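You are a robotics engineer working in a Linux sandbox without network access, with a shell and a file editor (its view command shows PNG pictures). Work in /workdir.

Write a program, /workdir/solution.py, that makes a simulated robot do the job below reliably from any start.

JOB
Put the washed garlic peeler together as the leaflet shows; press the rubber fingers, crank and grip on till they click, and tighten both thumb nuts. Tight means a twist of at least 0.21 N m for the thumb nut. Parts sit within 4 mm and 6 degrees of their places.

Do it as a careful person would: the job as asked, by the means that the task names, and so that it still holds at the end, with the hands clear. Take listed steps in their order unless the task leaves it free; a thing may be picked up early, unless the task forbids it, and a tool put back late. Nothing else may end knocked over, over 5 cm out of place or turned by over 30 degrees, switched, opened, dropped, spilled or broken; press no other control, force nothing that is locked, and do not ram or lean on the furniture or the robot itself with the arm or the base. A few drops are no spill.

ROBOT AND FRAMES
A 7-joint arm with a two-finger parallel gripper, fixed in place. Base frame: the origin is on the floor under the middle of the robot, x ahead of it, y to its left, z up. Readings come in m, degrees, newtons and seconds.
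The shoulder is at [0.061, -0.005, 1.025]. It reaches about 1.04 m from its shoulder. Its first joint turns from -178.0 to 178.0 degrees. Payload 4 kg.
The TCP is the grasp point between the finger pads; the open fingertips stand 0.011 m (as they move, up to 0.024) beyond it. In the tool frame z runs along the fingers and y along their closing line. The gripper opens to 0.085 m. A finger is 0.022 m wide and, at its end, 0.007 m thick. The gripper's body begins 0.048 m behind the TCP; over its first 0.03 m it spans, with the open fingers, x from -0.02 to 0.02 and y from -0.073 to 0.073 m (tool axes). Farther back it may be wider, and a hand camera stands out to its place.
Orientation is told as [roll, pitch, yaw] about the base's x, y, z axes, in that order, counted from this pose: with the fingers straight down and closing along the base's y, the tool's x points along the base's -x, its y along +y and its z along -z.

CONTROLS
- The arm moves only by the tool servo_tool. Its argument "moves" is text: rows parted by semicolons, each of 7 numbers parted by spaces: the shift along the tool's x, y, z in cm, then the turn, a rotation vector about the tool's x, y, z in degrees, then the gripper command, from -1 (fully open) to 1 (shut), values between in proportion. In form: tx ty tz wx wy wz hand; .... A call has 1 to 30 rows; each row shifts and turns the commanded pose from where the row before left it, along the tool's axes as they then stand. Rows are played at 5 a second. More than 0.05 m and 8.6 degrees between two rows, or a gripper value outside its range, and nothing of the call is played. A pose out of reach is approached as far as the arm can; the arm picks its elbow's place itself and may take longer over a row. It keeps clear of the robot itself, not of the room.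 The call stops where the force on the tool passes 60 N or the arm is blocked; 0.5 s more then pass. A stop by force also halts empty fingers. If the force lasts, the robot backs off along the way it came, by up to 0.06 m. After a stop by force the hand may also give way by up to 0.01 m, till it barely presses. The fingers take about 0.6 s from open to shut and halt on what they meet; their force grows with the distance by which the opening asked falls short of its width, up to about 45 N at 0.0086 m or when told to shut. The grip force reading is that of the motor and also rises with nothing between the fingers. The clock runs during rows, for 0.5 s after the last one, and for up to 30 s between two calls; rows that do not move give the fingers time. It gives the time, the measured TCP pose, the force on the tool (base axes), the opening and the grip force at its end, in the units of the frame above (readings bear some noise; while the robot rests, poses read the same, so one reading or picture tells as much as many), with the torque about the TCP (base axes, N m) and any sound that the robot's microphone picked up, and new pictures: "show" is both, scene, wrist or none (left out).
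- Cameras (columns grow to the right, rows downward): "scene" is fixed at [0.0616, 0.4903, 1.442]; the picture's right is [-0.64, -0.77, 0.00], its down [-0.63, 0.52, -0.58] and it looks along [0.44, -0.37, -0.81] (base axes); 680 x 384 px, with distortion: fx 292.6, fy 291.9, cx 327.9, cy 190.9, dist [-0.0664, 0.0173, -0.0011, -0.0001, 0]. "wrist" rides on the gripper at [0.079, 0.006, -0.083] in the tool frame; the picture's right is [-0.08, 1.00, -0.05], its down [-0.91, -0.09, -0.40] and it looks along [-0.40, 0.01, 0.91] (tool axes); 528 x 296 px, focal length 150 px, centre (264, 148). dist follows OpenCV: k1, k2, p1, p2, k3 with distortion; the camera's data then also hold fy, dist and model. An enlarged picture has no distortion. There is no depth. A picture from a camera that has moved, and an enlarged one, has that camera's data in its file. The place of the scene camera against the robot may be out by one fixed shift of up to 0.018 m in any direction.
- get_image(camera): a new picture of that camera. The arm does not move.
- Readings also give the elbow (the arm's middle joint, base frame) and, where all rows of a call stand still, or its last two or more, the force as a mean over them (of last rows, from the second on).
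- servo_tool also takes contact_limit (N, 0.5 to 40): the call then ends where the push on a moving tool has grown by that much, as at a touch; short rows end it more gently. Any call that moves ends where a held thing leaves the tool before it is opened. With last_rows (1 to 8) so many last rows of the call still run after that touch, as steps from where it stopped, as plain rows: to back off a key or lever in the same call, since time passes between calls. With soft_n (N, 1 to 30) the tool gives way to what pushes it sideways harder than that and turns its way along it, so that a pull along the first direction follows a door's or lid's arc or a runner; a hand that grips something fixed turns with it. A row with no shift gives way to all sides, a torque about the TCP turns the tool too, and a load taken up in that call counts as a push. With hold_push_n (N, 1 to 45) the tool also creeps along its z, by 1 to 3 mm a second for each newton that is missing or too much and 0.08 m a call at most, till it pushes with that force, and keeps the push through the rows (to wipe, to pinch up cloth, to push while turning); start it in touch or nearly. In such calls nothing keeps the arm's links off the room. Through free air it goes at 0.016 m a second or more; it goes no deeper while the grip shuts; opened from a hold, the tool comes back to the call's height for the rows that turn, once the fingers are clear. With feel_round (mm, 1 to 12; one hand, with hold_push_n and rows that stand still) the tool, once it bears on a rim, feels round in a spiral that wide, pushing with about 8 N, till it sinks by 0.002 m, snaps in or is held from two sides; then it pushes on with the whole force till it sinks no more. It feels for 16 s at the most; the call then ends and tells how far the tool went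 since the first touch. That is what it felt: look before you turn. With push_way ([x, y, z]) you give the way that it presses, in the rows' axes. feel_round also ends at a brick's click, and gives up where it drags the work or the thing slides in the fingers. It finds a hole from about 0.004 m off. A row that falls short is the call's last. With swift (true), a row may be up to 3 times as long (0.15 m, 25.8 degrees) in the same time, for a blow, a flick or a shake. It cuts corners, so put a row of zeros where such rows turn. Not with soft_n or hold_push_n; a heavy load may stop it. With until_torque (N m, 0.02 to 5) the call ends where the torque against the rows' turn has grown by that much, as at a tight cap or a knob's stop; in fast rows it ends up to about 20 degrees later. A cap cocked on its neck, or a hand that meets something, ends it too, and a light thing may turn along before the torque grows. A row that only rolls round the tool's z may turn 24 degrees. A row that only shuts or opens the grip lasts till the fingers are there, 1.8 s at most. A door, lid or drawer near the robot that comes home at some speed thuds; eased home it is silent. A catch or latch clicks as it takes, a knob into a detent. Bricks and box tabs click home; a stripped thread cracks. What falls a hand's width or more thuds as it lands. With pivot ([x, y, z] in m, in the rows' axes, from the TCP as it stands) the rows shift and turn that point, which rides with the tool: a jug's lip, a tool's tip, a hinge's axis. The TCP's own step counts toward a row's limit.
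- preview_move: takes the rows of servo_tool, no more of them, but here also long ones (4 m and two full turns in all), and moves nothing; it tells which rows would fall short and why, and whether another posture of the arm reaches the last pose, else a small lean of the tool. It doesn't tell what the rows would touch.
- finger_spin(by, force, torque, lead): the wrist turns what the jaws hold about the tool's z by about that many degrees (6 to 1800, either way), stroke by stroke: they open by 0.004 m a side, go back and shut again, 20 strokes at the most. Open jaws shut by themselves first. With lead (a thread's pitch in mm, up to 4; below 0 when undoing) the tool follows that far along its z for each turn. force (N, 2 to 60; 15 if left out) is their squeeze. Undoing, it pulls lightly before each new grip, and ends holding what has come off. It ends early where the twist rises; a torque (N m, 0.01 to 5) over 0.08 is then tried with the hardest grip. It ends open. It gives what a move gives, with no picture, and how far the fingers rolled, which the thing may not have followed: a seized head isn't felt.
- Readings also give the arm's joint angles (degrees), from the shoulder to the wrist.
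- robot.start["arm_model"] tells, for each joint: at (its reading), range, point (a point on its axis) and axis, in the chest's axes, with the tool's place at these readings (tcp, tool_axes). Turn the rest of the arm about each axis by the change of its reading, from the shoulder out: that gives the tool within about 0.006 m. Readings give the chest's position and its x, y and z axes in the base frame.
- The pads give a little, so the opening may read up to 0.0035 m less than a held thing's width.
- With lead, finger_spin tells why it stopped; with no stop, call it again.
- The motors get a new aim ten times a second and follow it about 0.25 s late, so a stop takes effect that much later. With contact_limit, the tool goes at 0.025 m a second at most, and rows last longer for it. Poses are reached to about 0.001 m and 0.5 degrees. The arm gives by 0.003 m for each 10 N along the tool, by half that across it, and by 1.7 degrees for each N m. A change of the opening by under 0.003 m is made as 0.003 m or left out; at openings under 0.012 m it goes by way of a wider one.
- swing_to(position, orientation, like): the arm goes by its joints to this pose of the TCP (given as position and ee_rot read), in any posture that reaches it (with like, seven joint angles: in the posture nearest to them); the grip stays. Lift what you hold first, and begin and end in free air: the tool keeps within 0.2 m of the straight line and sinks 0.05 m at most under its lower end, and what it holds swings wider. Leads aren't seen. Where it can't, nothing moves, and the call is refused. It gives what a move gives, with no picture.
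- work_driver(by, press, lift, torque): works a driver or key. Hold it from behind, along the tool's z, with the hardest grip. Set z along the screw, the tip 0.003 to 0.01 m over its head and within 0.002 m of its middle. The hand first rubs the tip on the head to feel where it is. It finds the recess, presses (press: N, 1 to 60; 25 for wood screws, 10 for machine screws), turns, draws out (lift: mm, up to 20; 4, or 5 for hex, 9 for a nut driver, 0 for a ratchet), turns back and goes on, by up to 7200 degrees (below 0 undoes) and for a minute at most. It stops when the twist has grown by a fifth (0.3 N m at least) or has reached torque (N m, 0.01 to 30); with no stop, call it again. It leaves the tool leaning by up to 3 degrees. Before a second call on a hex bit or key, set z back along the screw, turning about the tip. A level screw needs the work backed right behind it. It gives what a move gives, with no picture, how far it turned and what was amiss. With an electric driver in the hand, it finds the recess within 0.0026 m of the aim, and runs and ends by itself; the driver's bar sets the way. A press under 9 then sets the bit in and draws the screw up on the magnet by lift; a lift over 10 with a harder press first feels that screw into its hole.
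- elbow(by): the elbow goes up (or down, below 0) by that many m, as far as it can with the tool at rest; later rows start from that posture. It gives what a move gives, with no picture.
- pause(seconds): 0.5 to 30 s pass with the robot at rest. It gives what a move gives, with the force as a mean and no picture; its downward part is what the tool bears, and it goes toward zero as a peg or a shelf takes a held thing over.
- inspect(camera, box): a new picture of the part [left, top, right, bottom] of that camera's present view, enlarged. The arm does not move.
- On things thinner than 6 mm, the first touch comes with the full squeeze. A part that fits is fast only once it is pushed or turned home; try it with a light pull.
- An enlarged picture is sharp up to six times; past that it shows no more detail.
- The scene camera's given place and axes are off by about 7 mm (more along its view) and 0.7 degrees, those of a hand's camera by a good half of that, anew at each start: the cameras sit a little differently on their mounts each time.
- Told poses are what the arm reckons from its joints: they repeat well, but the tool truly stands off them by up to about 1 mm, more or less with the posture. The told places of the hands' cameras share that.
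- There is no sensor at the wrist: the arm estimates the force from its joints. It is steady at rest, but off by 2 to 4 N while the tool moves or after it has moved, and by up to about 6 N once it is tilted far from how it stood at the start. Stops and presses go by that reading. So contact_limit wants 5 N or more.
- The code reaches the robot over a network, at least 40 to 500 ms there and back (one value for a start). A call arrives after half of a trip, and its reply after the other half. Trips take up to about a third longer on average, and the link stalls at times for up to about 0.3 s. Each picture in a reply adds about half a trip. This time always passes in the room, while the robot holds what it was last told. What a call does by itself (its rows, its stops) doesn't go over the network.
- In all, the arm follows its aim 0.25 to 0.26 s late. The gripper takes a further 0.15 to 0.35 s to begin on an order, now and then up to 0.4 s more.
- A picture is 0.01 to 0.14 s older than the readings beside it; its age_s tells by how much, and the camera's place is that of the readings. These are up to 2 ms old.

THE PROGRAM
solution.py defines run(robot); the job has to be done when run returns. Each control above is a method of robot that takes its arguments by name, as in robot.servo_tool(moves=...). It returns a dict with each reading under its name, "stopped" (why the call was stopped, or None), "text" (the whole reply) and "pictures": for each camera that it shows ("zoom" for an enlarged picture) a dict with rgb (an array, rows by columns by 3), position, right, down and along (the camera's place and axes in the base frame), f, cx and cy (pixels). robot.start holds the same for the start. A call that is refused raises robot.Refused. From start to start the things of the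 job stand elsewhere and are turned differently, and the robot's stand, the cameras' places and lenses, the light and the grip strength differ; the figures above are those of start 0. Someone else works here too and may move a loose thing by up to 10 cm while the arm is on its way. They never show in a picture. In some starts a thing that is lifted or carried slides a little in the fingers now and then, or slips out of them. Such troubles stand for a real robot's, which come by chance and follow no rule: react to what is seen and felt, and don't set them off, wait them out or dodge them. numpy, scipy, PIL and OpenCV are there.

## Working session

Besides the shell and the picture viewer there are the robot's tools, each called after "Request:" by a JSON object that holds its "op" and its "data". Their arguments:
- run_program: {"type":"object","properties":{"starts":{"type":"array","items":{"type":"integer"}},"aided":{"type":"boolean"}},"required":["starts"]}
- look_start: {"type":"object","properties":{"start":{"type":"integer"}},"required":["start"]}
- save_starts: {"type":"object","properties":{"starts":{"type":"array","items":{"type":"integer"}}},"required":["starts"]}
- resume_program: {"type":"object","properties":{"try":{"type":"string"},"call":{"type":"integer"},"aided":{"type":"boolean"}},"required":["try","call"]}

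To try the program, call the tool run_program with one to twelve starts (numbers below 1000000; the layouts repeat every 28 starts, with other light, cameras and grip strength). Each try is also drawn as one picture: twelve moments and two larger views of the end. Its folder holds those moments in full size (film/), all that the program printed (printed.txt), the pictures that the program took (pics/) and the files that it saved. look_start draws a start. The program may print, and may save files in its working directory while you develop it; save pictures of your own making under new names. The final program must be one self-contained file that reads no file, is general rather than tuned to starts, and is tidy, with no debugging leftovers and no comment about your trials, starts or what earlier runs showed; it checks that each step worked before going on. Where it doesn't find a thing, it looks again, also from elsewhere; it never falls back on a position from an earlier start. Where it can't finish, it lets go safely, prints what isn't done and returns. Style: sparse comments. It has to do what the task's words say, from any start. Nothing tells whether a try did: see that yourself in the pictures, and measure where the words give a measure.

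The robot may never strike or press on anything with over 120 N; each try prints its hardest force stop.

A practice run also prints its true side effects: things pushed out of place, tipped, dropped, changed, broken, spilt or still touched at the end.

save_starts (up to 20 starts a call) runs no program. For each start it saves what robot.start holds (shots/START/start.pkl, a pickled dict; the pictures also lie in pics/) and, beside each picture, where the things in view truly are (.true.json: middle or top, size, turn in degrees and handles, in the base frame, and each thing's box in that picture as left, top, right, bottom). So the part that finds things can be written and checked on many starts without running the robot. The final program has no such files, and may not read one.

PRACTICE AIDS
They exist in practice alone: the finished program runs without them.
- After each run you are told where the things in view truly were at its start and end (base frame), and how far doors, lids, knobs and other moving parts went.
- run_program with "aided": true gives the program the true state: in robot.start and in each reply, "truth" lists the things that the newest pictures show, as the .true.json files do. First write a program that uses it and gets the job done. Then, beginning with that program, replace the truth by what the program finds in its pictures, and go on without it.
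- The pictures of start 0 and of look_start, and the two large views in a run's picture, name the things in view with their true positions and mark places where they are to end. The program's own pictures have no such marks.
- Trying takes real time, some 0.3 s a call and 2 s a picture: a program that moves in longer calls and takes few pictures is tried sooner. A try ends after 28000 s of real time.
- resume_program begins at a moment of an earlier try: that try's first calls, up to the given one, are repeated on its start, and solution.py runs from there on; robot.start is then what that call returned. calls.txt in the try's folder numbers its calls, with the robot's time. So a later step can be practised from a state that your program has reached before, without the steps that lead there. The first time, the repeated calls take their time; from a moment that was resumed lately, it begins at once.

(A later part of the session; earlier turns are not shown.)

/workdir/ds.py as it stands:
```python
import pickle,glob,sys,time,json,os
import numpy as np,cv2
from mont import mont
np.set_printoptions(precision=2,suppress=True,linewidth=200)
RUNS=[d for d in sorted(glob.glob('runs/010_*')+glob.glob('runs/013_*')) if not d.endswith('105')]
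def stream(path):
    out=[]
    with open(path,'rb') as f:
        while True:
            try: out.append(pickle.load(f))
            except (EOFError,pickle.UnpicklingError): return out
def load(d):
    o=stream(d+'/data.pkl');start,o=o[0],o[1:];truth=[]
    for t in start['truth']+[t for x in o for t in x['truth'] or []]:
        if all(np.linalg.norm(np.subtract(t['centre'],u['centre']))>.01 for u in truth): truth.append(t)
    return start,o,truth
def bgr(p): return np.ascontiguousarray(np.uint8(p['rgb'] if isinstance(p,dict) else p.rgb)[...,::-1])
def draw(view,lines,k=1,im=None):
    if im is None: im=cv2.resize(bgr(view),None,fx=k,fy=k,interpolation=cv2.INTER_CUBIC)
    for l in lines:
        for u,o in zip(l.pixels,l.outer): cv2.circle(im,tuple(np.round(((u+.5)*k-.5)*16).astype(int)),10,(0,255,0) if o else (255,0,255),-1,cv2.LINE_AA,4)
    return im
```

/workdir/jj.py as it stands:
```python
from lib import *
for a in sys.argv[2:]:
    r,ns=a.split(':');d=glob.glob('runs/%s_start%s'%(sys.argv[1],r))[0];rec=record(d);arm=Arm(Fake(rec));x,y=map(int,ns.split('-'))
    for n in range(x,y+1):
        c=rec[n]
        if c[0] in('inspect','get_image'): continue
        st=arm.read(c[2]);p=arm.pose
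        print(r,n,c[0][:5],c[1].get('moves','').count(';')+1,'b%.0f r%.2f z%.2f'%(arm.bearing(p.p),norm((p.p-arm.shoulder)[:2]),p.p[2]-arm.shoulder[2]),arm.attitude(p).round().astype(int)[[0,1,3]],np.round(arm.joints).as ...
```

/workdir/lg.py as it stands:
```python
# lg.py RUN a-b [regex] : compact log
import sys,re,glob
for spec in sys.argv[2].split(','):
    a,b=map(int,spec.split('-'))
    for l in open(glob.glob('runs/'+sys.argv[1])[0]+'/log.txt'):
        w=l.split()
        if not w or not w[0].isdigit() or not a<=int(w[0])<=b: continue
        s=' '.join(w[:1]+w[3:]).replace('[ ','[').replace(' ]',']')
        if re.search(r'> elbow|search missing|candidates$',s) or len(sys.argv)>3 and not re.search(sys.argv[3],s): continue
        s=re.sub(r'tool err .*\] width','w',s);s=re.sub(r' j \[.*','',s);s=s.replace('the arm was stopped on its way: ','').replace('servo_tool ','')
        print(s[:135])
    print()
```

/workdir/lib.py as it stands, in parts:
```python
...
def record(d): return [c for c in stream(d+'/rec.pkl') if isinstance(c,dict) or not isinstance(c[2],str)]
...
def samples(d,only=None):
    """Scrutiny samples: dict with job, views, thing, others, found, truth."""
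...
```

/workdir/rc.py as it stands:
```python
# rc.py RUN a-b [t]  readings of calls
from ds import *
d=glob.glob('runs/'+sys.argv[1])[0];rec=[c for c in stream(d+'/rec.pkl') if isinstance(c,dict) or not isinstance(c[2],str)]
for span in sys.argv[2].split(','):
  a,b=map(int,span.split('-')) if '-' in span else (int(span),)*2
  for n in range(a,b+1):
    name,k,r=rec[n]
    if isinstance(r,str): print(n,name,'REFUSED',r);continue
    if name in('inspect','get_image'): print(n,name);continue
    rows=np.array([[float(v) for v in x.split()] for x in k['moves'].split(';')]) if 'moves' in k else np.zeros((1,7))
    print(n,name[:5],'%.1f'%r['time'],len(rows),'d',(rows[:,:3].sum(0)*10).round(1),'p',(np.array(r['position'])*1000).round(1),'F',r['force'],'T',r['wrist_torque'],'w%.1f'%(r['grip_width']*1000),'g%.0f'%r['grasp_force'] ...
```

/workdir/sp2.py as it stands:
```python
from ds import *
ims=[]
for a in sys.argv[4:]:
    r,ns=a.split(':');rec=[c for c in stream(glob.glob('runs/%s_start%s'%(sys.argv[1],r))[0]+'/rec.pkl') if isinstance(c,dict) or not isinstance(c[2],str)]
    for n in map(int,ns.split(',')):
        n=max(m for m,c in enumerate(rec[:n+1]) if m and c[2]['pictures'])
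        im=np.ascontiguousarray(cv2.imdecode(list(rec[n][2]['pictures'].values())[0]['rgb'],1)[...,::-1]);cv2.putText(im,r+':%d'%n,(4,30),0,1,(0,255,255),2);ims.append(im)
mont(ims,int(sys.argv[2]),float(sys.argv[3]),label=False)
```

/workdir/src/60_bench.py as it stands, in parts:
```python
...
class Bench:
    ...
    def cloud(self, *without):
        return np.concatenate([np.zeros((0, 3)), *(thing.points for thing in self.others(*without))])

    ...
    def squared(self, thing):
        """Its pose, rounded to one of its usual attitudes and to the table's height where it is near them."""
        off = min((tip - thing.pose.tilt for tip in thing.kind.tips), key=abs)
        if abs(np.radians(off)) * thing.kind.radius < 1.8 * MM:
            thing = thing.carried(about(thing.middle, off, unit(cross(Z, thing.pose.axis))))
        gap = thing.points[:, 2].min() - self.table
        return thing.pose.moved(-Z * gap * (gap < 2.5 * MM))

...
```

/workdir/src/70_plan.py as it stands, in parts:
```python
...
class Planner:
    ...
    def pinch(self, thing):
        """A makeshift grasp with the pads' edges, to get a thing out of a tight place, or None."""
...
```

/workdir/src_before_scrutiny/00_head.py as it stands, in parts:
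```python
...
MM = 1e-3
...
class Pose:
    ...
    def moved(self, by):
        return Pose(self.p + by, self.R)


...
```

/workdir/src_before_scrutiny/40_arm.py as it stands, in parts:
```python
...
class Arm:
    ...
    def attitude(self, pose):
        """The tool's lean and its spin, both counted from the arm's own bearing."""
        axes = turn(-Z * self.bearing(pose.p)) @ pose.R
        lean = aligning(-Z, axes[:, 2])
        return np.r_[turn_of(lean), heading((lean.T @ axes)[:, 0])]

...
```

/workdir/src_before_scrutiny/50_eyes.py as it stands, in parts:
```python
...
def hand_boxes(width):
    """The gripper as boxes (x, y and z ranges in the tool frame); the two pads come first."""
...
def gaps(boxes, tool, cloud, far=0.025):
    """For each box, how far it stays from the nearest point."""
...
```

Request:
{"op": "run_program", "data": {"starts": [201,202,203,204,205,206,207,208,209,210], "aided": true}}

```text
start 201: the program ran to its end; ended at 2063 s after 1084 calls; force stops 0; side effects: none; picture: runs/030_start201/film.png
truly, at the start (base frame, m): peeler base middle [0.569, -0.21, 0.798], turned -91.0 degrees; skin pan middle [0.371, -0.378, 0.755], turned 158.0 degrees; thrust collar middle [0.393, -0.074, 0.75], turned 142.0 degrees; rotor middle [0.406, 0.024, 0.794], turned -169.0 degrees; peeler drum middle [0.522, -0.391, 0.779], turned -20.0 degrees; peeler lid middle [0.391, -0.168, 0.756], turned -122.0 degrees; brass bush middle [0.341, -0.077, 0.752], turned 113.0 degrees; feed stopper middle [0.546, -0.066, 0.756], turned -164.0 degrees; rubber finger middle [0.573, 0.073, 0.752], turned 8.0 degrees; rubber finger middle [0.576, 0.125, 0.752], turned -8.0 degrees; rubber finger middle [0.368, 0.212,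 0.752], turned 110.0 degrees; rubber finger middle [0.601, 0.002, 0.752], turned -54.0 degrees; rubber finger middle [0.465, -0.608, 0.752], turned 172.0 degrees; rubber finger middle [0.637, 0.274, 0.752], turned -73.0 degrees; thumb nut middle [0.278, -0.213, 0.751], turned 152.0 degrees; thumb nut middle [0.299, -0.134, 0.751], turned 91.0 degrees
truly, at the end (base frame, m): peeler base middle [0.569, -0.21, 0.798], turned -91.0 degrees; skin pan middle [0.569, -0.211, 0.768], turned -142.0 degrees; rotor middle [0.569, -0.211, 0.83], turned -175.0 degrees; peeler drum middle [0.57, -0.212, 0.796], turned 25.0 degrees; peeler lid middle [0.57, -0.21, 0.842], turned -91.0 degrees; brass bush middle [0.569, -0.211, 0.839], turned 132.0 degrees; feed stopper middle [0.533, -0.21, 0.853], turned 150.0 degrees; thumb nut middle [0.568, -0.288, 0.843], turned 153.0 degrees; thumb nut middle [0.571, -0.132, 0.843], turned 4.0 degrees; crank middle [0.569, -0.24, 0.877], turned -90.0 degrees; crank grip middle [0.57, -0.267, 0.889], turned 123.0 degrees
Trying again: the arm was stopped on its way: the held thing left the tool
Trying again: the arm was stopped on its way: the held thing left the tool
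Trying again: the arm was stopped on its way: the held thing left the tool
Trying again: the arm was stopped on its way: the held thing left the tool
Trying again: the arm was stopped on its way: the held thing left the tool
Trying again: the arm was stopped on its way: the held thing left the tool
Trying again: the arm was stopped on its way: the held thing left the tool
Trying again: the arm was stopped on its way: the held thing left the tool
Trying again: the arm was stopped on its way: the held thing left the tool
Trying again: the arm was stopped on its way: the held thing left the tool
The peeler is together and both nuts are tight.

start 202: the program ran to its end; ended at 1583 s after 877 calls; force stops 5, the hardest at 103 N; side effects: none; picture: runs/030_start202/film.png
truly, at the start (base frame, m): peeler base middle [0.441, -0.114, 0.799], turned -87.0 degrees; skin pan middle [0.347, -0.368, 0.755], turned 70.0 degrees; thrust collar middle [0.341, -0.231, 0.75], turned -125.0 degrees; rotor middle [0.349, 0.086, 0.795], turned 103.0 degrees; peeler drum middle [0.563, -0.307, 0.78], turned -68.0 degrees; peeler lid middle [0.522, 0.172, 0.756], turned -2.0 degrees; brass bush middle [0.34, -0.031, 0.752], turned 67.0 degrees; feed stopper middle [0.586, -0.026, 0.756], turned 113.0 degrees; rubber finger middle [0.667, 0.169, 0.752], turned -65.0 degrees; rubber finger middle [0.551, -0.553, 0.752], turned -58.0 degrees; rubber finger middle [0.294, 0.197, 0.752], turned 173.0 degrees; rubber finger middle [0.682, -0.158, 0.752], turned 16.0 degrees; rubber finger middle [0.341, 0.19, 0.752], turned 173.0 degrees; rubber finger middle [0.317, -0.145, 0.752], turned 174.0 degrees; thumb nut middle [0.439, 0.081, 0.751], turned 45.0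 degrees; thumb nut middle [0.452, 0.345, 0.751], turned 27.0 degrees
truly, at the end (base frame, m): peeler base middle [0.442, -0.114, 0.799], turned -87.0 degrees; skin pan middle [0.443, -0.114, 0.768], turned -111.0 degrees; rotor middle [0.442, -0.114, 0.831], turned 123.0 degrees; peeler drum middle [0.443, -0.115, 0.797], turned 37.0 degrees; peeler lid middle [0.439, -0.112, 0.853], turned 90.0 degrees; brass bush middle [0.416, -0.04, 0.766], turned 24.0 degrees; feed stopper middle [0.586, -0.026, 0.756], turned 113.0 degrees; rubber finger middle [0.462, -0.145, 0.799], turned 106.0 degrees; rubber finger middle [0.406, -0.116, 0.799], turned 117.0 degrees; rubber finger middle [0.459, -0.082, 0.799], turned 65.0 degrees; rubber finger middle [0.425, -0.147, 0.799], turned 137.0 degrees; thumb nut middle [0.439, 0.081, 0.751], turned 45.0 degrees; thumb nut middle [0.452, 0.345, 0.751], turned 27.0 degrees; crank middle [0.735, -0.343, 0.754], turned -47.0 degrees; crank grip middle [0.695, -0.46, 0.757], turned 18.0 degrees
Trying again: the arm was stopped on its way: the held thing left the tool
Trying again: the arm was stopped on its way: the held thing left the tool
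Trying again: the jaws don't get down round the rotor
Trying again: the arm was stopped on its way: the held thing left the tool
Trying again: the arm was stopped on its way: the held thing left the tool
Trying again: the arm was stopped on its way: the held thing left the tool
Trying again: the arm was stopped on its way: the held thing left the tool
Trying again: the arm was stopped on its way: the held thing left the tool
Trying again: the arm was stopped on its way: the held thing left the tool
Trying again: the arm was stopped on its way: the held thing left the tool
Trying again: the arm was stopped on its way: the held thing left the tool
Trying again: the arm was stopped on its way: stopped in row 3: the force on the tool passed its limit at 103 N (the readings are from after the stop); the commanded pose is now the measured one
Trying again: the arm was stopped on its way: stopped in row 3: the force on the tool passed its limit at 97 N (the readings are from after the stop); the commanded pose is now the measured one
Trying again: the arm was stopped on its way: stopped in row 3: the force on the tool passed its limit at 74 N (the readings are from after the stop); the commanded pose is now the measured one
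Trying again: the arm was stopped on its way: stopped in row 3: the force on the tool passed its limit at 102 N (the readings are from after the stop); the commanded pose is now the measured one
Stopped: the arm was stopped on its way: stopped in row 3: the force on the tool passed its limit at 99 N (the readings are from after the stop); the commanded pose is now the measured one. Not done: bush, stopper, nut, nut, crank, grip

start 203: the program ran to its end; ended at 1270 s after 661 calls; force stops 0; side effects: peeler bush was dropped, not set down; picture: runs/030_start203/film.png
truly, at the start (base frame, m): peeler base middle [0.481, -0.156, 0.794], turned -92.0 degrees; skin pan middle [0.489, 0.067, 0.75], turned -68.0 degrees; thrust collar middle [0.656, -0.303, 0.745], turned -40.0 degrees; rotor middle [0.483, -0.418, 0.789], turned -149.0 degrees; peeler drum middle [0.505, 0.298, 0.775], turned 74.0 degrees; peeler lid middle [0.307, -0.299, 0.751], turned -72.0 degrees; brass bush middle [0.629, -0.232, 0.747], turned -86.0 degrees; feed stopper middle [0.312, 0.093, 0.751], turned -19.0 degrees; rubber finger middle [0.681, -0.137, 0.747], turned 42.0 degrees; rubber finger middle [0.276, 0.007, 0.747], turned 9.0 degrees; rubber finger middle [0.476, -0.561, 0.747], turned -8.0 degrees; rubber finger middle [0.747, 0.168, 0.747], turned -137.0 degrees; rubber finger middle [0.612, -0.13, 0.747], turned -82.0 degrees; rubber finger middle [0.577, -0.19, 0.747], turned 0.0 degrees; thumb nut middle [0.679, 0.184, 0.746], turned -94.0 degrees; thumb nut middle [0.404, 0.034, 0.746], turned 121.0 degrees
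truly, at the end (base frame, m): peeler base middle [0.481, -0.156, 0.794], turned -92.0 degrees; skin pan middle [0.481, -0.156, 0.763], turned -143.0 degrees; rotor middle [0.481, -0.156, 0.825], turned -145.0 degrees; peeler drum middle [0.481, -0.156, 0.791], turned -16.0 degrees; peeler lid middle [0.481, -0.156, 0.838], turned 88.0 degrees; brass bush middle [0.569, -0.169, 0.751], turned -143.0 degrees; feed stopper middle [0.312, 0.093, 0.751], turned -19.0 degrees; thumb nut middle [0.679, 0.184, 0.746], turned -94.0 degrees; thumb nut middle [0.404, 0.034, 0.746], turned 121.0 degrees; crank middle [0.626, -0.522, 0.749], turned 137.0 degrees; crank grip middle [0.397, 0.188, 0.752], turned 9.0 degrees
Trying again: the arm was stopped on its way: the held thing left the tool
Trying again: the arm was stopped on its way: the held thing left the tool
Trying again: the arm was stopped on its way: the held thing left the tool
Trying again: the bush lies where it can't be taken
Trying again: the bush lies where it can't be taken
Trying again: the bush lies where it can't be taken
Trying again: the bush lies where it can't be taken
Trying again: the bush lies where it can't be taken
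Trying again: the bush lies where it can't be taken
Stopped: the bush lies where it can't be taken. Not done: bush, stopper, nut, nut, crank, grip

start 204: the program ran to its end; ended at 5838 s after 2459 calls; force stops 0; side effects: none; picture: runs/030_start204/film.png
truly, at the start (base frame, m): peeler base middle [0.515, -0.212, 0.802], turned 179.0 degrees; skin pan middle [0.563, 0.0, 0.758], turned -117.0 degrees; thrust collar middle [0.328, -0.122, 0.753], turned 64.0 degrees; rotor middle [0.576, -0.396, 0.798], turned -142.0 degrees; peeler drum middle [0.375, 0.038, 0.783], turned -113.0 degrees; peeler lid middle [0.356, -0.485, 0.759], turned -58.0 degrees; brass bush middle [0.707, 0.131, 0.755], turned -158.0 degrees; feed stopper middle [0.494, 0.205, 0.759], turned -174.0 degrees; rubber finger middle [0.651, -0.188, 0.754], turned 18.0 degrees; rubber finger middle [0.389, 0.145, 0.754], turned -2.0 degrees; rubber finger middle [0.488, -0.609, 0.754], turned 131.0 degrees; rubber finger middle [0.356, -0.217, 0.754], turned 170.0 degrees; rubber finger middle [0.427, -0.039, 0.754], turned -59.0 degrees; rubber finger middle [0.542, 0.102, 0.754], turned -129.0 degrees; thumb nut middle [0.699, 0.052, 0.754], turned 0.0 degrees; thumb nut middle [0.498, -0.107, 0.754], turned -77.0 degrees
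truly, at the end (base frame, m): peeler base middle [0.515, -0.212, 0.802], turned 179.0 degrees; skin pan middle [0.515, -0.212, 0.771], turned -86.0 degrees; rotor middle [0.516, -0.212, 0.834], turned -147.0 degrees; peeler drum middle [0.516, -0.213, 0.8], turned 158.0 degrees; peeler lid middle [0.515, -0.212, 0.846], turned -1.0 degrees; brass bush middle [0.516, -0.212, 0.843], turned 52.0 degrees; feed stopper middle [0.515, -0.251, 0.858], turned 141.0 degrees; rubber finger middle [0.546, -0.193, 0.801], turned -29.0 degrees; rubber finger middle [0.514, -0.176, 0.801], turned -118.0 degrees; rubber finger middle [0.484, -0.196, 0.801], turned -132.0 degrees; thumb nut middle [0.595, -0.213, 0.847], turned -53.0 degrees; thumb nut middle [0.436, -0.211, 0.847], turned 71.0 degrees; crank middle [0.516, -0.235, 0.853], turned 3.0 degrees; crank grip middle [0.399, -0.358, 0.759], turned 83.0 degrees
Trying again: the collar isn't where it was seen
Trying again: the arm was stopped on its way: the held thing left the tool
Trying again: the arm was stopped on its way: the held thing left the tool
Trying again: the arm was stopped on its way: the held thing left the tool
Trying again: the arm was stopped on its way: the held thing left the tool
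Trying again: the arm was stopped on its way: the held thing left the tool
Trying again: the crank isn't found
Trying again: the crank isn't found
Trying again: the crank isn't found
Trying again: the crank isn't found
Trying again: the crank isn't found
Trying again: the crank isn't found
Trying again: the crank isn't found
Stopped: the crank isn't found. Not done: crank, grip

start 205: the program ran to its end; ended at 2299 s after 1219 calls; force stops 0; side effects: none; picture: runs/030_start205/film.png
truly, at the start (base frame, m): peeler base middle [0.389, 0.356, 0.792], turned -55.0 degrees; skin pan middle [0.483, 0.127, 0.749], turned -51.0 degrees; thrust collar middle [0.181, 0.408, 0.744], turned 35.0 degrees; rotor middle [0.077, 0.559, 0.788], turned 21.0 degrees; peeler drum middle [0.63, 0.269, 0.773], turned 59.0 degrees; peeler lid middle [0.239, 0.536, 0.75], turned -28.0 degrees; brass bush middle [0.514, 0.272, 0.747], turned -103.0 degrees; feed stopper middle [0.554, 0.356, 0.75], turned 88.0 degrees; rubber finger middle [0.213, 0.649, 0.746], turned 6.0 degrees; rubber finger middle [0.206, 0.28, 0.746], turned -109.0 degrees; rubber finger middle [0.124, 0.666, 0.746], turned 127.0 degrees; rubber finger middle [0.395, 0.626, 0.746], turned -173.0 degrees; rubber finger middle [0.761, 0.292, 0.746], turned -146.0 degrees; rubber finger middle [0.299, 0.649, 0.746], turned -43.0 degrees; thumb nut middle [0.441, 0.489, 0.745], turned 51.0 degrees; thumb nut middle [0.154, 0.459, 0.745], turned 56.0 degrees
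truly, at the end (base frame, m): peeler base middle [0.388, 0.356, 0.792], turned -54.0 degrees; skin pan middle [0.388, 0.357, 0.762], turned 10.0 degrees; rotor middle [0.388, 0.356, 0.823], turned 28.0 degrees; peeler drum middle [0.388, 0.357, 0.79], turned 180.0 degrees; peeler lid middle [0.388, 0.357, 0.836], turned -54.0 degrees; brass bush middle [0.388, 0.357, 0.833], turned 151.0 degrees; feed stopper middle [0.358, 0.335, 0.847], turned 125.0 degrees; thumb nut middle [0.343, 0.419, 0.837], turned 147.0 degrees; thumb nut middle [0.433, 0.293, 0.837], turned 163.0 degrees; crank middle [0.405, 0.334, 0.871], turned -52.0 degrees; crank grip middle [0.422, 0.313, 0.883], turned -96.0 degrees
Trying again: the arm was stopped on its way: the held thing left the tool
Trying again: the arm was stopped on its way: stopped in row 14: the held thing left the tool; the commanded pose is now the measured one
Trying again: the arm was stopped on its way: the held thing left the tool
Trying again: the arm was stopped on its way: out of reach
Trying again: the arm was stopped on its way: the held thing left the tool
Trying again: the arm was stopped on its way: the held thing left the tool
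Trying again: the arm was stopped on its way: the held thing left the tool
Trying again: the arm was stopped on its way: the held thing left the tool
Trying again: the stopper can't be lined up as it is held
Trying again: the arm was stopped on its way: the held thing left the tool
Trying again: the arm was stopped on its way: the held thing left the tool
Trying again: the arm was stopped on its way: the held thing left the tool
The peeler is together and both nuts are tight.

start 206: the program ran to its end; ended at 1666 s after 901 calls; force stops 0; side effects: peeler lid was dropped, not set down; picture: runs/030_start206/film.png
truly, at the start (base frame, m): peeler base middle [0.098, 0.496, 0.803], turned 3.0 degrees; skin pan middle [-0.146, 0.532, 0.76], turned 122.0 degrees; thrust collar middle [-0.331, 0.511, 0.755], turned -179.0 degrees; rotor middle [-0.154, 0.336, 0.799], turned -4.0 degrees; peeler drum middle [0.24, 0.675, 0.785], turned -171.0 degrees; peeler lid middle [0.303, 0.454, 0.761], turned 176.0 degrees; brass bush middle [0.154, 0.372, 0.758], turned 144.0 degrees; feed stopper middle [0.371, 0.579, 0.761], turned -174.0 degrees; rubber finger middle [0.071, 0.606, 0.757], turned 165.0 degrees; rubber finger middle [-0.316, 0.586, 0.757], turned -93.0 degrees; rubber finger middle [-0.279, 0.495, 0.757], turned 11.0 degrees; rubber finger middle [0.08, 0.374, 0.757], turned -5.0 degrees; rubber finger middle [0.04, 0.664, 0.757], turned -62.0 degrees; rubber finger middle [-0.047, 0.318, 0.757], turned -89.0 degrees; thumb nut middle [-0.094, 0.413, 0.756], turned -173.0 degrees; thumb nut middle [0.054, 0.316, 0.756], turned -65.0 degrees
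truly, at the end (base frame, m): peeler base middle [0.098, 0.496, 0.803], turned 3.0 degrees; skin pan middle [0.098, 0.496, 0.773], turned -123.0 degrees; rotor middle [0.098, 0.496, 0.834], turned 3.0 degrees; peeler drum middle [0.097, 0.496, 0.801], turned -157.0 degrees; peeler lid middle [0.098, 0.496, 0.847], turned -178.0 degrees; brass bush middle [0.155, 0.372, 0.758], turned 144.0 degrees; feed stopper middle [0.371, 0.579, 0.761], turned -174.0 degrees; rubber finger middle [0.079, 0.526, 0.803], turned -9.0 degrees; rubber finger middle [0.114, 0.527, 0.803], turned -30.0 degrees; thumb nut middle [-0.094, 0.413, 0.756], turned -173.0 degrees; thumb nut middle [0.054, 0.316, 0.756], turned -65.0 degrees; crank middle [0.427, 0.482, 0.759], turned 106.0 degrees; crank grip middle [0.51, 0.545, 0.762], turned -129.0 degrees
Trying again: the arm was stopped on its way: the held thing left the tool
Trying again: the arm was stopped on its way: the held thing left the tool
Trying again: the arm was stopped on its way: the held thing left the tool
Trying again: the collar can't be lined up as it is held
Trying again: the arm was stopped on its way: the held thing left the tool
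Trying again: the finger isn't where it was seen
Trying again: the finger isn't where it was seen
Trying again: the finger isn't where it was seen
Trying again: the arm was stopped on its way: the held thing left the tool
Trying again: the arm was stopped on its way: out of reach
Trying again: the arm was stopped on its way: out of reach
Trying again: the arm was stopped on its way: out of reach
Trying again: the arm was stopped on its way: out of reach
Trying again: the arm was stopped on its way: out of reach
Trying again: the arm was stopped on its way: out of reach
Trying again: the arm was stopped on its way: out of reach
Stopped: the arm was stopped on its way: out of reach. Not done: lid, bush, stopper, nut, nut, crank, grip

start 207: the program ran to its end; ended at 2374 s after 1380 calls; force stops 0; side effects: none; picture: runs/030_start207/film.png
truly, at the start (base frame, m): peeler base middle [0.514, -0.048, 0.794], turned -178.0 degrees; skin pan middle [0.503, 0.212, 0.749], turned 180.0 degrees; thrust collar middle [0.46, 0.086, 0.744], turned 24.0 degrees; rotor middle [0.315, 0.193, 0.79], turned -124.0 degrees; peeler drum middle [0.532, -0.213, 0.775], turned -97.0 degrees; peeler lid middle [0.353, -0.329, 0.75], turned 36.0 degrees; brass bush middle [0.411, -0.192, 0.747], turned 91.0 degrees; feed stopper middle [0.574, -0.313, 0.75], turned -103.0 degrees; rubber finger middle [0.31, -0.099, 0.746], turned 82.0 degrees; rubber finger middle [0.439, 0.313, 0.746], turned 155.0 degrees; rubber finger middle [0.326, -0.033, 0.746], turned -40.0 degrees; rubber finger middle [0.651, 0.246, 0.746], turned -116.0 degrees; rubber finger middle [0.564, 0.08, 0.746], turned -92.0 degrees; rubber finger middle [0.283, 0.012, 0.746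], turned 33.0 degrees; thumb nut middle [0.379, -0.133, 0.745], turned 20.0 degrees; thumb nut middle [0.371, 0.327, 0.745], turned 85.0 degrees
truly, at the end (base frame, m): peeler base middle [0.514, -0.048, 0.794], turned -178.0 degrees; skin pan middle [0.437, -0.172, 0.787], turned -151.0 degrees; thrust collar middle [0.46, 0.086, 0.744], turned 24.0 degrees; rotor middle [0.315, 0.193, 0.79], turned -124.0 degrees; peeler drum middle [0.533, -0.214, 0.775], turned -97.0 degrees; peeler lid middle [0.353, -0.329, 0.75], turned 36.0 degrees; brass bush middle [0.372, -0.19, 0.747], turned 150.0 degrees; feed stopper middle [0.574, -0.313, 0.75], turned -103.0 degrees; rubber finger middle [0.31, -0.099, 0.746], turned 82.0 degrees; rubber finger middle [0.439, 0.313, 0.746], turned 155.0 degrees; rubber finger middle [0.326, -0.033, 0.746], turned -40.0 degrees; rubber finger middle [0.651, 0.246, 0.746], turned -116.0 degrees; rubber finger middle [0.564, 0.08, 0.746], turned -92.0 degrees; rubber finger middle [0.283, 0.012, 0.746], turned 33.0 degrees; thumb nut middle [0.379, -0.133, 0.745], turned 20.0 degrees; thumb nut middle [0.371, 0.327, 0.745], turned 85.0 degrees
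Trying again: the arm was stopped on its way: the held thing left the tool
Trying again: the pan isn't found
Trying again: the pan isn't found
Trying again: the pan isn't found
Trying again: the pan isn't found
Trying again: the pan isn't found
Trying again: the pan isn't found
Trying again: the pan isn't found
Stopped: the pan isn't found. Not done: pan, collar, rotor, finger, finger, finger, finger, finger, finger, drum, lid, bush, stopper, nut, nut, crank, grip

start 208: the program ran to its end; ended at 4404 s after 2519 calls; force stops 0; side effects: none; picture: runs/030_start208/film.png
truly, at the start (base frame, m): peeler base middle [0.472, 0.296, 0.804], turned -42.0 degrees; skin pan middle [0.386, 0.462, 0.76], turned -22.0 degrees; thrust collar middle [0.777, 0.19, 0.755], turned -99.0 degrees; rotor middle [0.211, 0.313, 0.8], turned -55.0 degrees; peeler drum middle [0.615, 0.363, 0.785], turned 64.0 degrees; peeler lid middle [0.55, 0.0, 0.761], turned -22.0 degrees; brass bush middle [0.402, 0.171, 0.758], turned 115.0 degrees; feed stopper middle [0.364, 0.643, 0.761], turned -37.0 degrees; rubber finger middle [0.283, 0.175, 0.757], turned -164.0 degrees; rubber finger middle [0.308, 0.253, 0.757], turned 62.0 degrees; rubber finger middle [0.238, 0.49, 0.757], turned 0.0 degrees; rubber finger middle [0.29, 0.535, 0.757], turned -4.0 degrees; rubber finger middle [0.721, -0.079, 0.757], turned 46.0 degrees; rubber finger middle [0.37, 0.227, 0.757], turned 41.0 degrees; thumb nut middle [0.487, 0.557, 0.756], turned 161.0 degrees; crank middle [0.723, 0.253, 0.759], turned 61.0 degrees
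truly, at the end (base frame, m): peeler base middle [0.472, 0.296, 0.804], turned -42.0 degrees; skin pan middle [0.472, 0.296, 0.773], turned 83.0 degrees; rotor middle [0.472, 0.297, 0.836], turned -64.0 degrees; peeler drum middle [0.473, 0.296, 0.802], turned 73.0 degrees; peeler lid middle [0.472, 0.297, 0.849], turned 138.0 degrees; brass bush middle [0.473, 0.297, 0.846], turned 146.0 degrees; feed stopper middle [0.498, 0.325, 0.86], turned -141.0 degrees; rubber finger middle [0.452, 0.267, 0.804], turned 28.0 degrees; rubber finger middle [0.488, 0.264, 0.804], turned 18.0 degrees; thumb nut middle [0.412, 0.349, 0.85], turned 15.0 degrees; thumb nut middle [0.531, 0.243, 0.85], turned -43.0 degrees; crank middle [0.452, 0.315, 0.886], turned 138.0 degrees; crank grip middle [0.431, 0.333, 0.9], turned 89.0 degrees
Trying again: the arm was stopped on its way: the held thing left the tool
Trying again: the arm was stopped on its way: the held thing left the tool
Trying again: the arm was stopped on its way: the held thing left the tool
Trying again: the arm was stopped on its way: the held thing left the tool
Trying again: the grip isn't found
Trying again: the grip isn't found
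Trying again: the grip isn't found
Trying again: the grip isn't found
Trying again: the grip isn't found
Trying again: the grip isn't found
Trying again: the grip isn't found
Stopped: the grip isn't found. Not done: grip

start 209: the program ran to its end; ended at 360 s after 216 calls; force stops 0; side effects: none; picture: runs/030_start209/film.png
truly, at the start (base frame, m): peeler base middle [0.484, 0.379, 0.801], turned -124.0 degrees; skin pan middle [0.611, 0.034, 0.756], turned 163.0 degrees; thrust collar middle [0.321, 0.347, 0.751], turned -168.0 degrees; rotor middle [0.694, 0.34, 0.797], turned 87.0 degrees; peeler drum middle [0.193, 0.449, 0.782], turned 156.0 degrees; peeler lid middle [0.358, 0.552, 0.757], turned 83.0 degrees; brass bush middle [0.291, 0.671, 0.753], turned 166.0 degrees; feed stopper middle [0.106, 0.639, 0.757], turned 105.0 degrees; rubber finger middle [0.334, 0.28, 0.752], turned -32.0 degrees; rubber finger middle [0.423, 0.207, 0.752], turned -158.0 degrees; rubber finger middle [0.31, 0.774, 0.752], turned -118.0 degrees; rubber finger middle [0.192, 0.614, 0.752], turned 68.0 degrees; rubber finger middle [0.317, 0.237, 0.752], turned 126.0 degrees; rubber finger middle [0.818, 0.27, 0.752], turned -7.0 degrees; thumb nut middle [0.176, 0.58, 0.752], turned -115.0 degrees; thumb nut middle [0.555, 0.214, 0.752], turned -97.0 degrees
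truly, at the end (base frame, m): peeler base middle [0.484, 0.379, 0.801], turned -124.0 degrees; skin pan middle [0.484, 0.379, 0.769], turned -108.0 degrees; thrust collar middle [0.411, 0.358, 0.764], turned 154.0 degrees; rotor middle [0.694, 0.34, 0.797], turned 87.0 degrees; peeler drum middle [0.193, 0.449, 0.782], turned 156.0 degrees; peeler lid middle [0.358, 0.552, 0.757], turned 83.0 degrees; brass bush middle [0.291, 0.671, 0.753], turned 166.0 degrees; feed stopper middle [0.106, 0.639, 0.757], turned 105.0 degrees; rubber finger middle [0.334, 0.28, 0.752], turned -32.0 degrees; rubber finger middle [0.423, 0.207, 0.752], turned -158.0 degrees; rubber finger middle [0.31, 0.774, 0.752], turned -118.0 degrees; rubber finger middle [0.192, 0.614, 0.752], turned 68.0 degrees; rubber finger middle [0.317, 0.237, 0.752], turned 126.0 degrees; rubber finger middle [0.818, 0.27, 0.752], turned -7.0 degrees; thumb nut middle [0.176, 0.58, 0.752], turned -115.0 degrees; thumb nut middle [0.555, 0.214, 0.752], turned -97.0 degrees
Trying again: the arm was stopped on its way: the held thing left the tool
Trying again: the arm was stopped on its way: the held thing left the tool
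Trying again: the jaws didn't get the collar
Trying again: the jaws didn't get the collar
Trying again: the jaws didn't get the collar
Trying again: the jaws didn't get the collar
Trying again: the jaws didn't get the collar
Trying again: the jaws didn't get the collar
Stopped: the jaws didn't get the collar. Not done: collar, rotor, finger, finger, finger, finger, finger, finger, drum, lid, bush, stopper, nut, nut, crank, grip

start 210: the program ran to its end; ended at 3748 s after 2104 calls; force stops 0; side effects: peeler nut1 on the floor; peeler drum was dropped, not set down; peeler rotor was dropped, not set down; picture: runs/030_start210/film.png
truly, at the start (base frame, m): peeler base middle [0.519, 0.324, 0.795], turned -23.0 degrees; skin pan middle [0.35, 0.579, 0.75], turned 41.0 degrees; thrust collar middle [0.604, 0.428, 0.745], turned 43.0 degrees; rotor middle [0.252, 0.38, 0.79], turned 10.0 degrees; peeler drum middle [0.727, 0.258, 0.775], turned 144.0 degrees; peeler lid middle [0.573, 0.06, 0.751], turned -73.0 degrees; brass bush middle [0.195, 0.512, 0.748], turned -16.0 degrees; feed stopper middle [0.675, 0.403, 0.751], turned 55.0 degrees; rubber finger middle [0.479, 0.167, 0.747], turned 76.0 degrees; rubber finger middle [0.304, 0.706, 0.747], turned -120.0 degrees; rubber finger middle [0.251, 0.527, 0.747], turned -129.0 degrees; rubber finger middle [0.46, 0.498, 0.747], turned 68.0 degrees; rubber finger middle [0.377, 0.351, 0.747], turned 57.0 degrees; rubber finger middle [0.354, 0.281, 0.747], turned -179.0 degrees; thumb nut middle [0.444, 0.23, 0.746], turned -107.0 degrees; thumb nut middle [0.411, 0.434, 0.746], turned -31.0 degrees
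truly, at the end (base frame, m): peeler base middle [0.519, 0.324, 0.795], turned -23.0 degrees; skin pan middle [0.519, 0.324, 0.763], turned 57.0 degrees; rotor middle [0.519, 0.325, 0.827], turned 7.0 degrees; peeler drum middle [0.519, 0.325, 0.792], turned -33.0 degrees; peeler lid middle [0.519, 0.325, 0.84], turned -23.0 degrees; brass bush middle [0.52, 0.325, 0.836], turned -15.0 degrees; feed stopper middle [0.505, 0.29, 0.851], turned 43.0 degrees; thumb nut middle [0.445, 0.356, 0.843], turned 77.0 degrees; crank middle [0.84, 0.092, 0.749], turned -156.0 degrees; crank grip middle [1.008, 0.175, 0.752], turned -9.0 degrees
Trying again: the arm was stopped on its way: the held thing left the tool
Trying again: the arm was stopped on its way: the held thing left the tool
Trying again: the jaws don't get down round the rotor
Trying again: the arm was stopped on its way: stopped in row 5: the held thing left the tool; the commanded pose is now the measured one
Trying again: the arm was stopped on its way: the held thing left the tool
Trying again: the arm was stopped on its way: the held thing left the tool
Trying again: the arm was stopped on its way: the held thing left the tool
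Trying again: the arm was stopped on its way: the held thing left the tool
Trying again: the arm was stopped on its way: the held thing left the tool
Trying again: the arm was stopped on its way: the held thing left the tool
Trying again: the arm was stopped on its way: the held thing left the tool
Trying again: the arm was stopped on its way: the held thing left the tool
Trying again: the arm was stopped on its way: stopped in row 5: the held thing left the tool; the commanded pose is now the measured one
Trying again: the arm was stopped on its way: the held thing left the tool
Trying again: the nut isn't found
Trying again: the nut isn't found
Stopped: the nut isn't found. Not done: nut, crank, grip
```

```bash
cd /workdir; python lg.py 030_start202 640-880 | grep -v candidates | cut -c1-150 | tail -62
```

```text
640 fetch lid w 34.6/33.9
642 sight base moved [-0.1 0.1] score 0.84
645 check_hold lid* change [0. 0. 0.] [0. 0. 0.] score 1.04 w 34.6
647 > {'contact_limit': 8} z864.9 F [0.7, -0.6, 2.6] w34.6 stopped in row 16: touch
647 lower err [0.4 0.1 2.8] [-0.3 -0. -0.2] F [0.7 -0.6 2.6]
650 glance True [-0.2 0.4 0.] [-0. 0. 0.] score 0.87
650 mount lid cpu 211 TRUE peeler lid [0.3 0.4 1.1] tilt 0 ======
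652 grasp cost 6.9 att [-30. -2. 0. -86.] w25 r0.28
655 examine bush[340 -31 752] tilt0 s0.97
659 check_hold bush change [-0.3 0. 0.1] [0. 0. 0.] score 0.93 w 24.3
660 fetch bush w 24.3/24.8
660 INJECTED DROP w0.0
661 > {} z884.1 F [0.5, 0.0, -1.9] w0.0
661 TROUBLE the held thing left the tool
672 scrutinise True bush[432 14 751] tilt0 s0.97 TRUE [0 0 1] tilt 0
674 grasp cost 8.0 att [0. 0. 0. 88.] w25 r0.37
677 examine bush[432 15 752] tilt0 s0.95
681 check_hold bush change [-0.1 0.1 -0.3] [-0.2 -0.1 -0.] score 0.88 w 23.9
682 fetch bush w 23.9/24.8
682 INJECTED DROP w0.0
683 > {} z911.5 F [-0.2, 1.8, 1.2] w0.0
683 TROUBLE the held thing left the tool
694 scrutinise False bush[387 -133 801] tilt89 s0.14 TRUE [-22 341 -49] tilt 180
700 scrutinise False bush[480 -112 848] tilt11 s0.34 TRUE [-115 320 -96] tilt 180
718 scrutinise True bush[365 209 752] tilt180 s0.89 TRUE [0 -1 0] tilt 180
720 grasp cost 9.8 att [43. -14. 0. 73.] w25 r0.37
724 examine bush[365 210 751] tilt180 s0.93
728 check_hold bush change [-0.4 0.1 0.5] [0.1 -0.4 0.] score 0.91 w 23.9
729 fetch bush w 23.9/24.8
729 INJECTED DROP w0.0
730 > {} z823.4 F [1.1, -0.7, 1.0] w0.0
731 TROUBLE the held thing left the tool
742 scrutinise True bush[378 248 752] tilt1 s0.96 TRUE [0 0 0] tilt 0
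744 grasp cost 2.3 att [0. 0. 0. -38.] w25 r0.40
747 examine bush[378 248 752] tilt0 s0.96
751 check_hold bush change [0.3 0. 0.2] [-0.1 -0.2 -0.] score 0.86 w 24.7
752 fetch bush w 24.7/24.8
752 INJECTED DROP w0.0
753 > {} z916.8 F [-1.2, 1.0, 1.7] w0.0
753 TROUBLE the held thing left the tool
764 scrutinise True bush[415 -40 765] tilt177 s0.82 TRUE [0 0 1] tilt 180
768 > {} z854.5 F [-1.4, 0.6, 3.7] w30.0 stops so far: 1, the hardest at 103 N | stopped in row 3: the force on the tool passed its lim
769 TROUBLE stopped in row 3: the force on the tool passed its limit at 103 N (the readings are from after the stop); the commanded pos
778 scrutinise True bush[415 -40 765] tilt177 s0.85 TRUE [0 0 1] tilt 180
781 examine bush[415 -40 765] tilt180 s0.00 WEAK
787 scrutinise True bush[416 -40 765] tilt178 s0.84 TRUE [0 0 1] tilt 180
789 > {} z855.4 F [-2.5, 3.9, 5.6] w29.3 stops so far: 2, the hardest at 103 N | stopped in row 3: the force on the tool passed its lim
790 TROUBLE stopped in row 3: the force on the tool passed its limit at 97 N (the readings are from after the stop); the commanded pose
799 scrutinise True bush[416 -40 765] tilt177 s0.84 TRUE [0 0 1] tilt 180
801 > {} z858.2 F [-1.1, 1.1, 2.3] w29.3 stops so far: 3, the hardest at 103 N | stopped in row 3: the force on the tool passed its lim
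802 TROUBLE stopped in row 3: the force on the tool passed its limit at 74 N (the readings are from after the stop); the commanded pose
811 scrutinise True bush[416 -40 765] tilt177 s0.82 TRUE [0 0 1] tilt 180
813 > {} z856.8 F [0.1, -1.4, 5.7] w29.6 stops so far: 4, the hardest at 103 N | stopped in row 3: the force on the tool passed its lim
814 TROUBLE stopped in row 3: the force on the tool passed its limit at 102 N (the readings are from after the stop); the commanded pos
823 scrutinise True bush[416 -40 766] tilt177 s0.83 TRUE [0 0 0] tilt 180
825 > {} z857.5 F [0.3, -0.1, 7.3] w33.4 stops so far: 5, the hardest at 103 N | stopped in row 3: the force on the tool passed its lim
826 TROUBLE stopped in row 3: the force on the tool passed its limit at 99 N (the readings are from after the stop); the commanded pose
827 TROUBLE stopped in row 3: the force on the tool passed its limit at 99 N (the readings are from after the stop); the commanded pose
828 END
```

```bash
cd /workdir && export OMP_NUM_THREADS=1; python jj.py 030 202:765-782; python - <<'E'
from lib import *
d='runs/030_start202';rec=record(d)
for n in range(766,771): print(n,rec[n][0],str(rec[n][1])[:300])
s=next(samples(d,[764]));job=s['job'];b=job.bench;t=s['found'];t.pose=b.squared(t)
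b.loose=[t];b.built=s['others'];b.boards=[]
g=job.hand.planner.pinch(t);print(g.tool.p,job.arm.attitude(g.tool),g.slack)
for h in 0,.01,.02,.03,.05,.07,.09,.11: print(h,gaps(hand_boxes(g.width+g.slack),g.tool.moved(Z*h),b.cloud(t))/MM)
E
python sp2.py 030 4 0.5 202:759,761,763,781
```

```text
202 765 servo 6 b-7 r0.36 z-0.07 [0 0 0] [ 24  14  38 111 -11  58  12] 
202 767 servo 20 b-5 r0.35 z-0.12 [-10 -12 140] [ 16  11  14 128  16  32 119] 
202 768 servo 3 b-5 r0.35 z-0.17 [-10 -12 140] [ 16  18  14 132  19  22 115] X
202 769 servo 21 b-6 r0.36 z-0.07 [0 0 0] [ 22  14  36 111 -10  57  11] 
202 770 servo 3 b-6 r0.36 z-0.02 [0 0 0] [ 24  10  36 106  -6  66   8] 
202 771 servo 3 b-6 r0.36 z-0.07 [0 0 0] [ 22  14  35 111 -10  58  11] 
202 773 servo 6 b-34 r0.37 z-0.07 [0 0 0] [  2  17  47 110 -15  59  17] 
202 775 servo 6 b-6 r0.31 z-0.07 [0 0 0] [ 24   7  34 119  -4  55   6] 
202 777 servo 6 b21 r0.37 z-0.07 [0 0 0] [ 40  15  24 109  -7  58   8] 
202 779 servo 11 b-5 r0.35 z-0.12 [-10 -11 -40] [ 42  13  44 128   2  32 -46] 
202 780 servo 3 b-5 r0.35 z-0.21 [-10 -12 -40] [ 28  27  30 135 -10  11 -37] 
202 782 servo 8 b-34 r0.37 z-0.07 [0 0 0] [-14  15  26 109  -8  58   8] 
766 inspect {'camera': 'wrist', 'box': [192, 39, 360, 206]}
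767 servo_tool {'moves': '-0.0475 -0.0389 0.2631 -0.5462 0.5753 -7.4448 0.3060; -0.0446 -0.0474 0.2622 -0.6150 0.5010 -7.4450 0.3060; -0.0401 -0.0557 0.2613 -0.6738 0.4186 -7.4451 0.3060; -0.0343 -0.0637 0.2603 -0.7216 0.3294 -7.4453 0.3060; -0.0270 -0.0709 0.2593 -0.7577 0.2348 -7.4454 0.3060; -0.0184 -0.0773 0.2
768 servo_tool {'moves': '1.1448 0.0029 4.2638 0.0039 0.0300 0.0145 0.3060; 1.1425 0.0029 4.2644 0.0039 0.0300 0.0145 0.3060; 0.0000 0.0000 0.0000 0.0000 0.0000 0.0000 0.3060'}
769 servo_tool {'moves': '-0.6840 -0.0094 -2.4943 -0.0009 0.4477 3.7709 0.3060; -0.6637 0.0350 -2.4996 -0.0009 0.4477 3.7709 0.3060; -0.1235 0.0151 -0.2398 0.1664 0.7757 7.4459 0.3060; -0.1173 0.0301 -0.2415 0.2638 0.7482 7.4459 0.3060; -0.1093 0.0437 -0.2432 0.3569 0.7085 7.4459 0.3060; -0.0998 0.0558 -0.2448 0.4
770 servo_tool {'moves': '0.0020 -0.0021 -1.6667 0.0000 0.0000 0.0000 0.3060; 0.0020 -0.0021 -1.6667 0.0000 0.0000 0.0000 0.3060; 0.0020 -0.0021 -1.6667 0.0000 0.0000 0.0000 0.3060'}
[ 0.41 -0.03  0.78] [ -9.6  -11.53   0.   140.23] 0.004666666666666667
0 [ 2.19  2.42  6.47  6.75  5.17  9.54  7.63 14.09  2.37  5.79 16.27 18.27 25.   25.  ]
0.01 [ 2.    3.32  6.68  6.7   2.15  6.82  5.04 11.51  7.29  9.   25.   25.   25.   25.  ]
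0.02 [ 2.14  6.33  6.46 10.81  0.    4.23  3.02  9.6  11.69 17.86 25.   25.   25.   25.  ]
0.03 [ 2.07  7.55  5.89 10.85  0.    1.91  6.05 10.93 16.21 25.   25.   25.   25.   25.  ]
0.05 [ 0.    3.46  0.69  7.2   4.96 14.76 15.66 25.   25.   25.   25.   25.   25.   25.  ]
0.07 [ 0.    0.    0.53  4.27 19.2  25.   25.   25.   25.   25.   25.   25.   25.   25.  ]
0.09 [ 2.39 15.38  8.8  21.6  25.   25.   25.   25.   25.   25.   25.   25.   25.   25.  ]
0.11 [19.81 25.   25.   25.   25.   25.   25.   25.   25.   25.   25.   25.   25.   25.  ]
```

View /workdir/v/m.png

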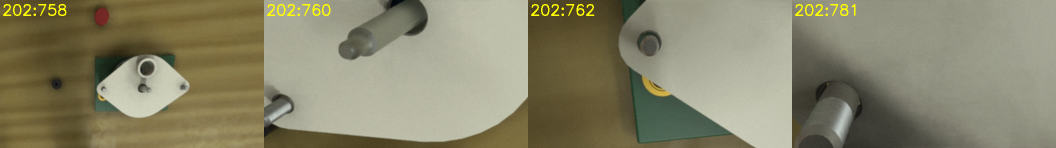

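```bash
cd /workdir && export OMP_NUM_THREADS=1; f(){ python lg.py 030_start$1 0-3000 | grep -v "candidates" > /tmp/l.txt; n=$(grep -n "INJECTED\|left the tool" /tmp/l.txt | tail -1 | cut -d: -f1); echo == $1; tail -n +$((n-3)) /tmp/l.txt | head -$2; }; f 203 8; f 204 10; f 206 14; f 207 9; f 208 8; f 209 14
```

```text
== 203
538 fetch bush w 24.1/24.4
538 INJECTED DROP w0.0
539 > {} z900.3 F [0.6, -0.8, -0.4] w0.0
539 TROUBLE the held thing left the tool
550 scrutinise True bush[570 -169 751] tilt52 s0.87 TRUE [-1 0 0] tilt 52
552 TROUBLE the bush lies where it can't be taken
563 scrutinise True bush[570 -169 751] tilt52 s0.87 TRUE [-1 0 0] tilt 52
565 TROUBLE the bush lies where it can't be taken
== 204
840 fetch crank w 20.7/20.8
840 INJECTED DROP w0.0
841 > {} z939.2 F [1.2, -2.0, 0.4] w0.0
841 TROUBLE the held thing left the tool
852 scrutinise False crank[471 -246 789] tilt23 s0.15
858 scrutinise False crank[424 -235 781] tilt81 s0.16
876 scrutinise False crank[228 -895 762] tilt71 s0.08
882 scrutinise False crank[693 -438 763] tilt121 s0.36
900 scrutinise False crank[691 -408 766] tilt22 s0.27
906 scrutinise False crank[696 -385 754] tilt173 s0.30
== 206
727 sight base moved [-0.1 -0.3] score 0.91
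727 INJECTED DROP w0.0
728 > {} z950.1 F [3.2, 1.1, 0.1] w0.0
728 TROUBLE the held thing left the tool
739 scrutinise False lid[117 508 781] tilt9 s0.14 TRUE [-19 -12 66] tilt 0
745 scrutinise False lid[48 505 782] tilt15 s0.14 TRUE [50 -9 65] tilt 0
768 scrutinise False lid[856 364 760] tilt4 s0.08 TRUE [-758 132 87] tilt 0
788 scrutinise False lid[587 255 761] tilt3 s0.03 TRUE [-489 241 86] tilt 0
794 scrutinise False lid[326 230 768] tilt13 s-0.08 TRUE [-228 266 79] tilt 0
799 > {} z1109.5 F [1.2, 0.8, -0.2] w0.0 out of reach, approached as far as the arm can: row 3 (row 3: the arm would meet the robot's b
800 > {} z1109.4 F [1.2, 1.4, -0.3] w0.0 out of reach, approached as far as the arm can: row 1 (row 1: the arm would meet the robot's b
801 TROUBLE out of reach
807 > {} z1109.8 F [1.5, 2.0, 0.1] w0.0 out of reach, approached as far as the arm can: row 3 (row 3: the arm would meet the robot's bo
808 > {} z1109.8 F [1.5, 1.8, 0.1] w0.0 out of reach, approached as far as the arm can: row 1 (row 1: the arm would meet the robot's bo
== 207
40 fetch pan w 17.3/17.4
40 INJECTED DROP w0.0
41 > {} z903.9 F [-0.7, -1.2, -1.4] w0.0
41 TROUBLE the held thing left the tool
52 scrutinise True bush[372 -190 746] tilt0 s0.64 TRUE [0 0 1] tilt 0
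58 scrutinise False pan[443 -180 754] tilt7 s0.23 TRUE [-6 8 33] tilt 39
64 scrutinise False pan[306 189 759] tilt11 s0.19 TRUE [131 -361 28] tilt 39
82 scrutinise False pan[353 -330 740] tilt6 s-0.26 TRUE [84 158 47] tilt 39
100 scrutinise False pan[152 152 750] tilt2 s0.15 TRUE [285 -324 37] tilt 39
== 208
770 sight crank moved [0.1 0.4] score 0.87
770 INJECTED DROP w0.0
771 > {} z949.4 F [-2.1, -3.4, -1.3] w0.0
771 TROUBLE the held thing left the tool
782 scrutinise False grip[435 329 883] tilt164 s0.21 TRUE [-4 4 17] tilt 0
788 scrutinise False grip[418 396 773] tilt117 s0.11 TRUE [13 -63 127] tilt 0
807 scrutinise False grip[852 -333 781] tilt5 s0.19 TRUE [-421 666 119] tilt 0
813 scrutinise False grip[457 354 860] tilt55 s0.16 TRUE [-26 -21 40] tilt 0
== 209
85 fetch collar w 21.2/21.7
85 INJECTED DROP w0.0
86 > {} z873.0 F [-2.4, 0.8, 1.1] w0.0
86 TROUBLE the held thing left the tool
97 scrutinise True collar[411 358 765] tilt0 s0.93 TRUE [0 0 -1] tilt 0
99 grasp cost 5.2 att [0. 0. 0. 59.] w22 r0.50
102 examine collar[411 358 764] tilt0 s0.73
105 TROUBLE the jaws didn't get the collar
115 scrutinise True collar[412 358 764] tilt0 s0.92 TRUE [-1 -1 0] tilt 0
115 grasp cost 10.1 att [0. 0. 0. -121.] w22 r0.50
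118 examine collar[411 358 764] tilt0 s0.86
121 TROUBLE the jaws didn't get the collar
131 scrutinise True collar[412 358 764] tilt0 s0.89 TRUE [-1 -1 0] tilt 0
131 grasp cost 9.6 att [0. 0. 0. 59.] w22 r0.50
```

```bash
cd /workdir && export OMP_NUM_THREADS=1 && python rc.py 030_start209 101-107; python lg.py 030_start204 841-852 candid;  python lg.py 030_start207 41-52 candid; python sp2.py 030 4 0.6 203:542,546,548,550 204:844,846 207:44,46,54,56,58 209:102,118,93,95,97
```

```text
101 servo 163.2 2 d [-0.  -0.1 14. ] p [410.6 358.3 811.1] F [-0.2, 0.1, 0.9] T [0.08, 0.02, -0.07] w36.0 g0  
102 inspect
103 servo 164.3 1 d [-0.2  0.3 10.5] p [411.  358.7 800. ] F [0.3, 0.3, 1.5] T [0.11, 0.24, 0.01] w36.0 g0  
104 servo 166.2 6 d [-0.1  0.1 14.6] p [411.2 358.7 785.7] F [-0.3, 0.0, 4.0] T [0.03, 0.03, 0.11] w36.0 g0  
105 servo 171.8 1 d [0. 0. 0.] p [413.  359.3 786.9] F [0.8, 0.4, 2.0] T [0.09, -0.33, -0.1] w25.2 g36  
106 servo 173.0 1 d [0. 0. 0.] p [410.9 357.9 786.4] F [-2.4, -1.2, 1.7] T [0.32, -0.18, 0.05] w33.1 g0  
107 servo 174.2 3 d [ -0.1   0.  -50. ] p [411.6 358.2 835.5] F [-1.8, -0.8, 0.7] T [0.08, -0.19, -0.06] w33.1 g0  
846 candidates crank[430 -239 757] tilt90 s0.39, crank[732 -219 756] tilt0 s0.24, crank[750 -147 757] tilt90 s0.23
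846 candidates crank[471 -236 770] tilt90 s0.86, crank[456 -227 769] tilt180 s0.60, crank[456 -225 769] tilt0 s0.47
846 candidates crank[460 -228 773] tilt90 s0.76, crank[457 -228 772] tilt180 s0.67, crank[459 -228 772] tilt0 s0.64
846 candidates crank[490 -199 796] tilt180 s0.66, crank[471 -244 797] tilt90 s0.51, crank[472 -181 797] tilt90 s0.45
846 candidates crank[470 -246 849] tilt0 s0.26, crank[474 -174 849] tilt0 s0.24, crank[561 -246 849] tilt0 s0.23

46 candidates bush[458 86 746] tilt180 s0.65, bush[460 81 746] tilt0 s0.53, bush[369 -190 750] tilt90 s0.51
46 candidates bush[376 -359 751] tilt0 s0.35, bush[375 -364 751] tilt180 s0.33, bush[372 -355 756] tilt90 s0.22
46 candidates pan[306 187 752] tilt0 s0.44
```

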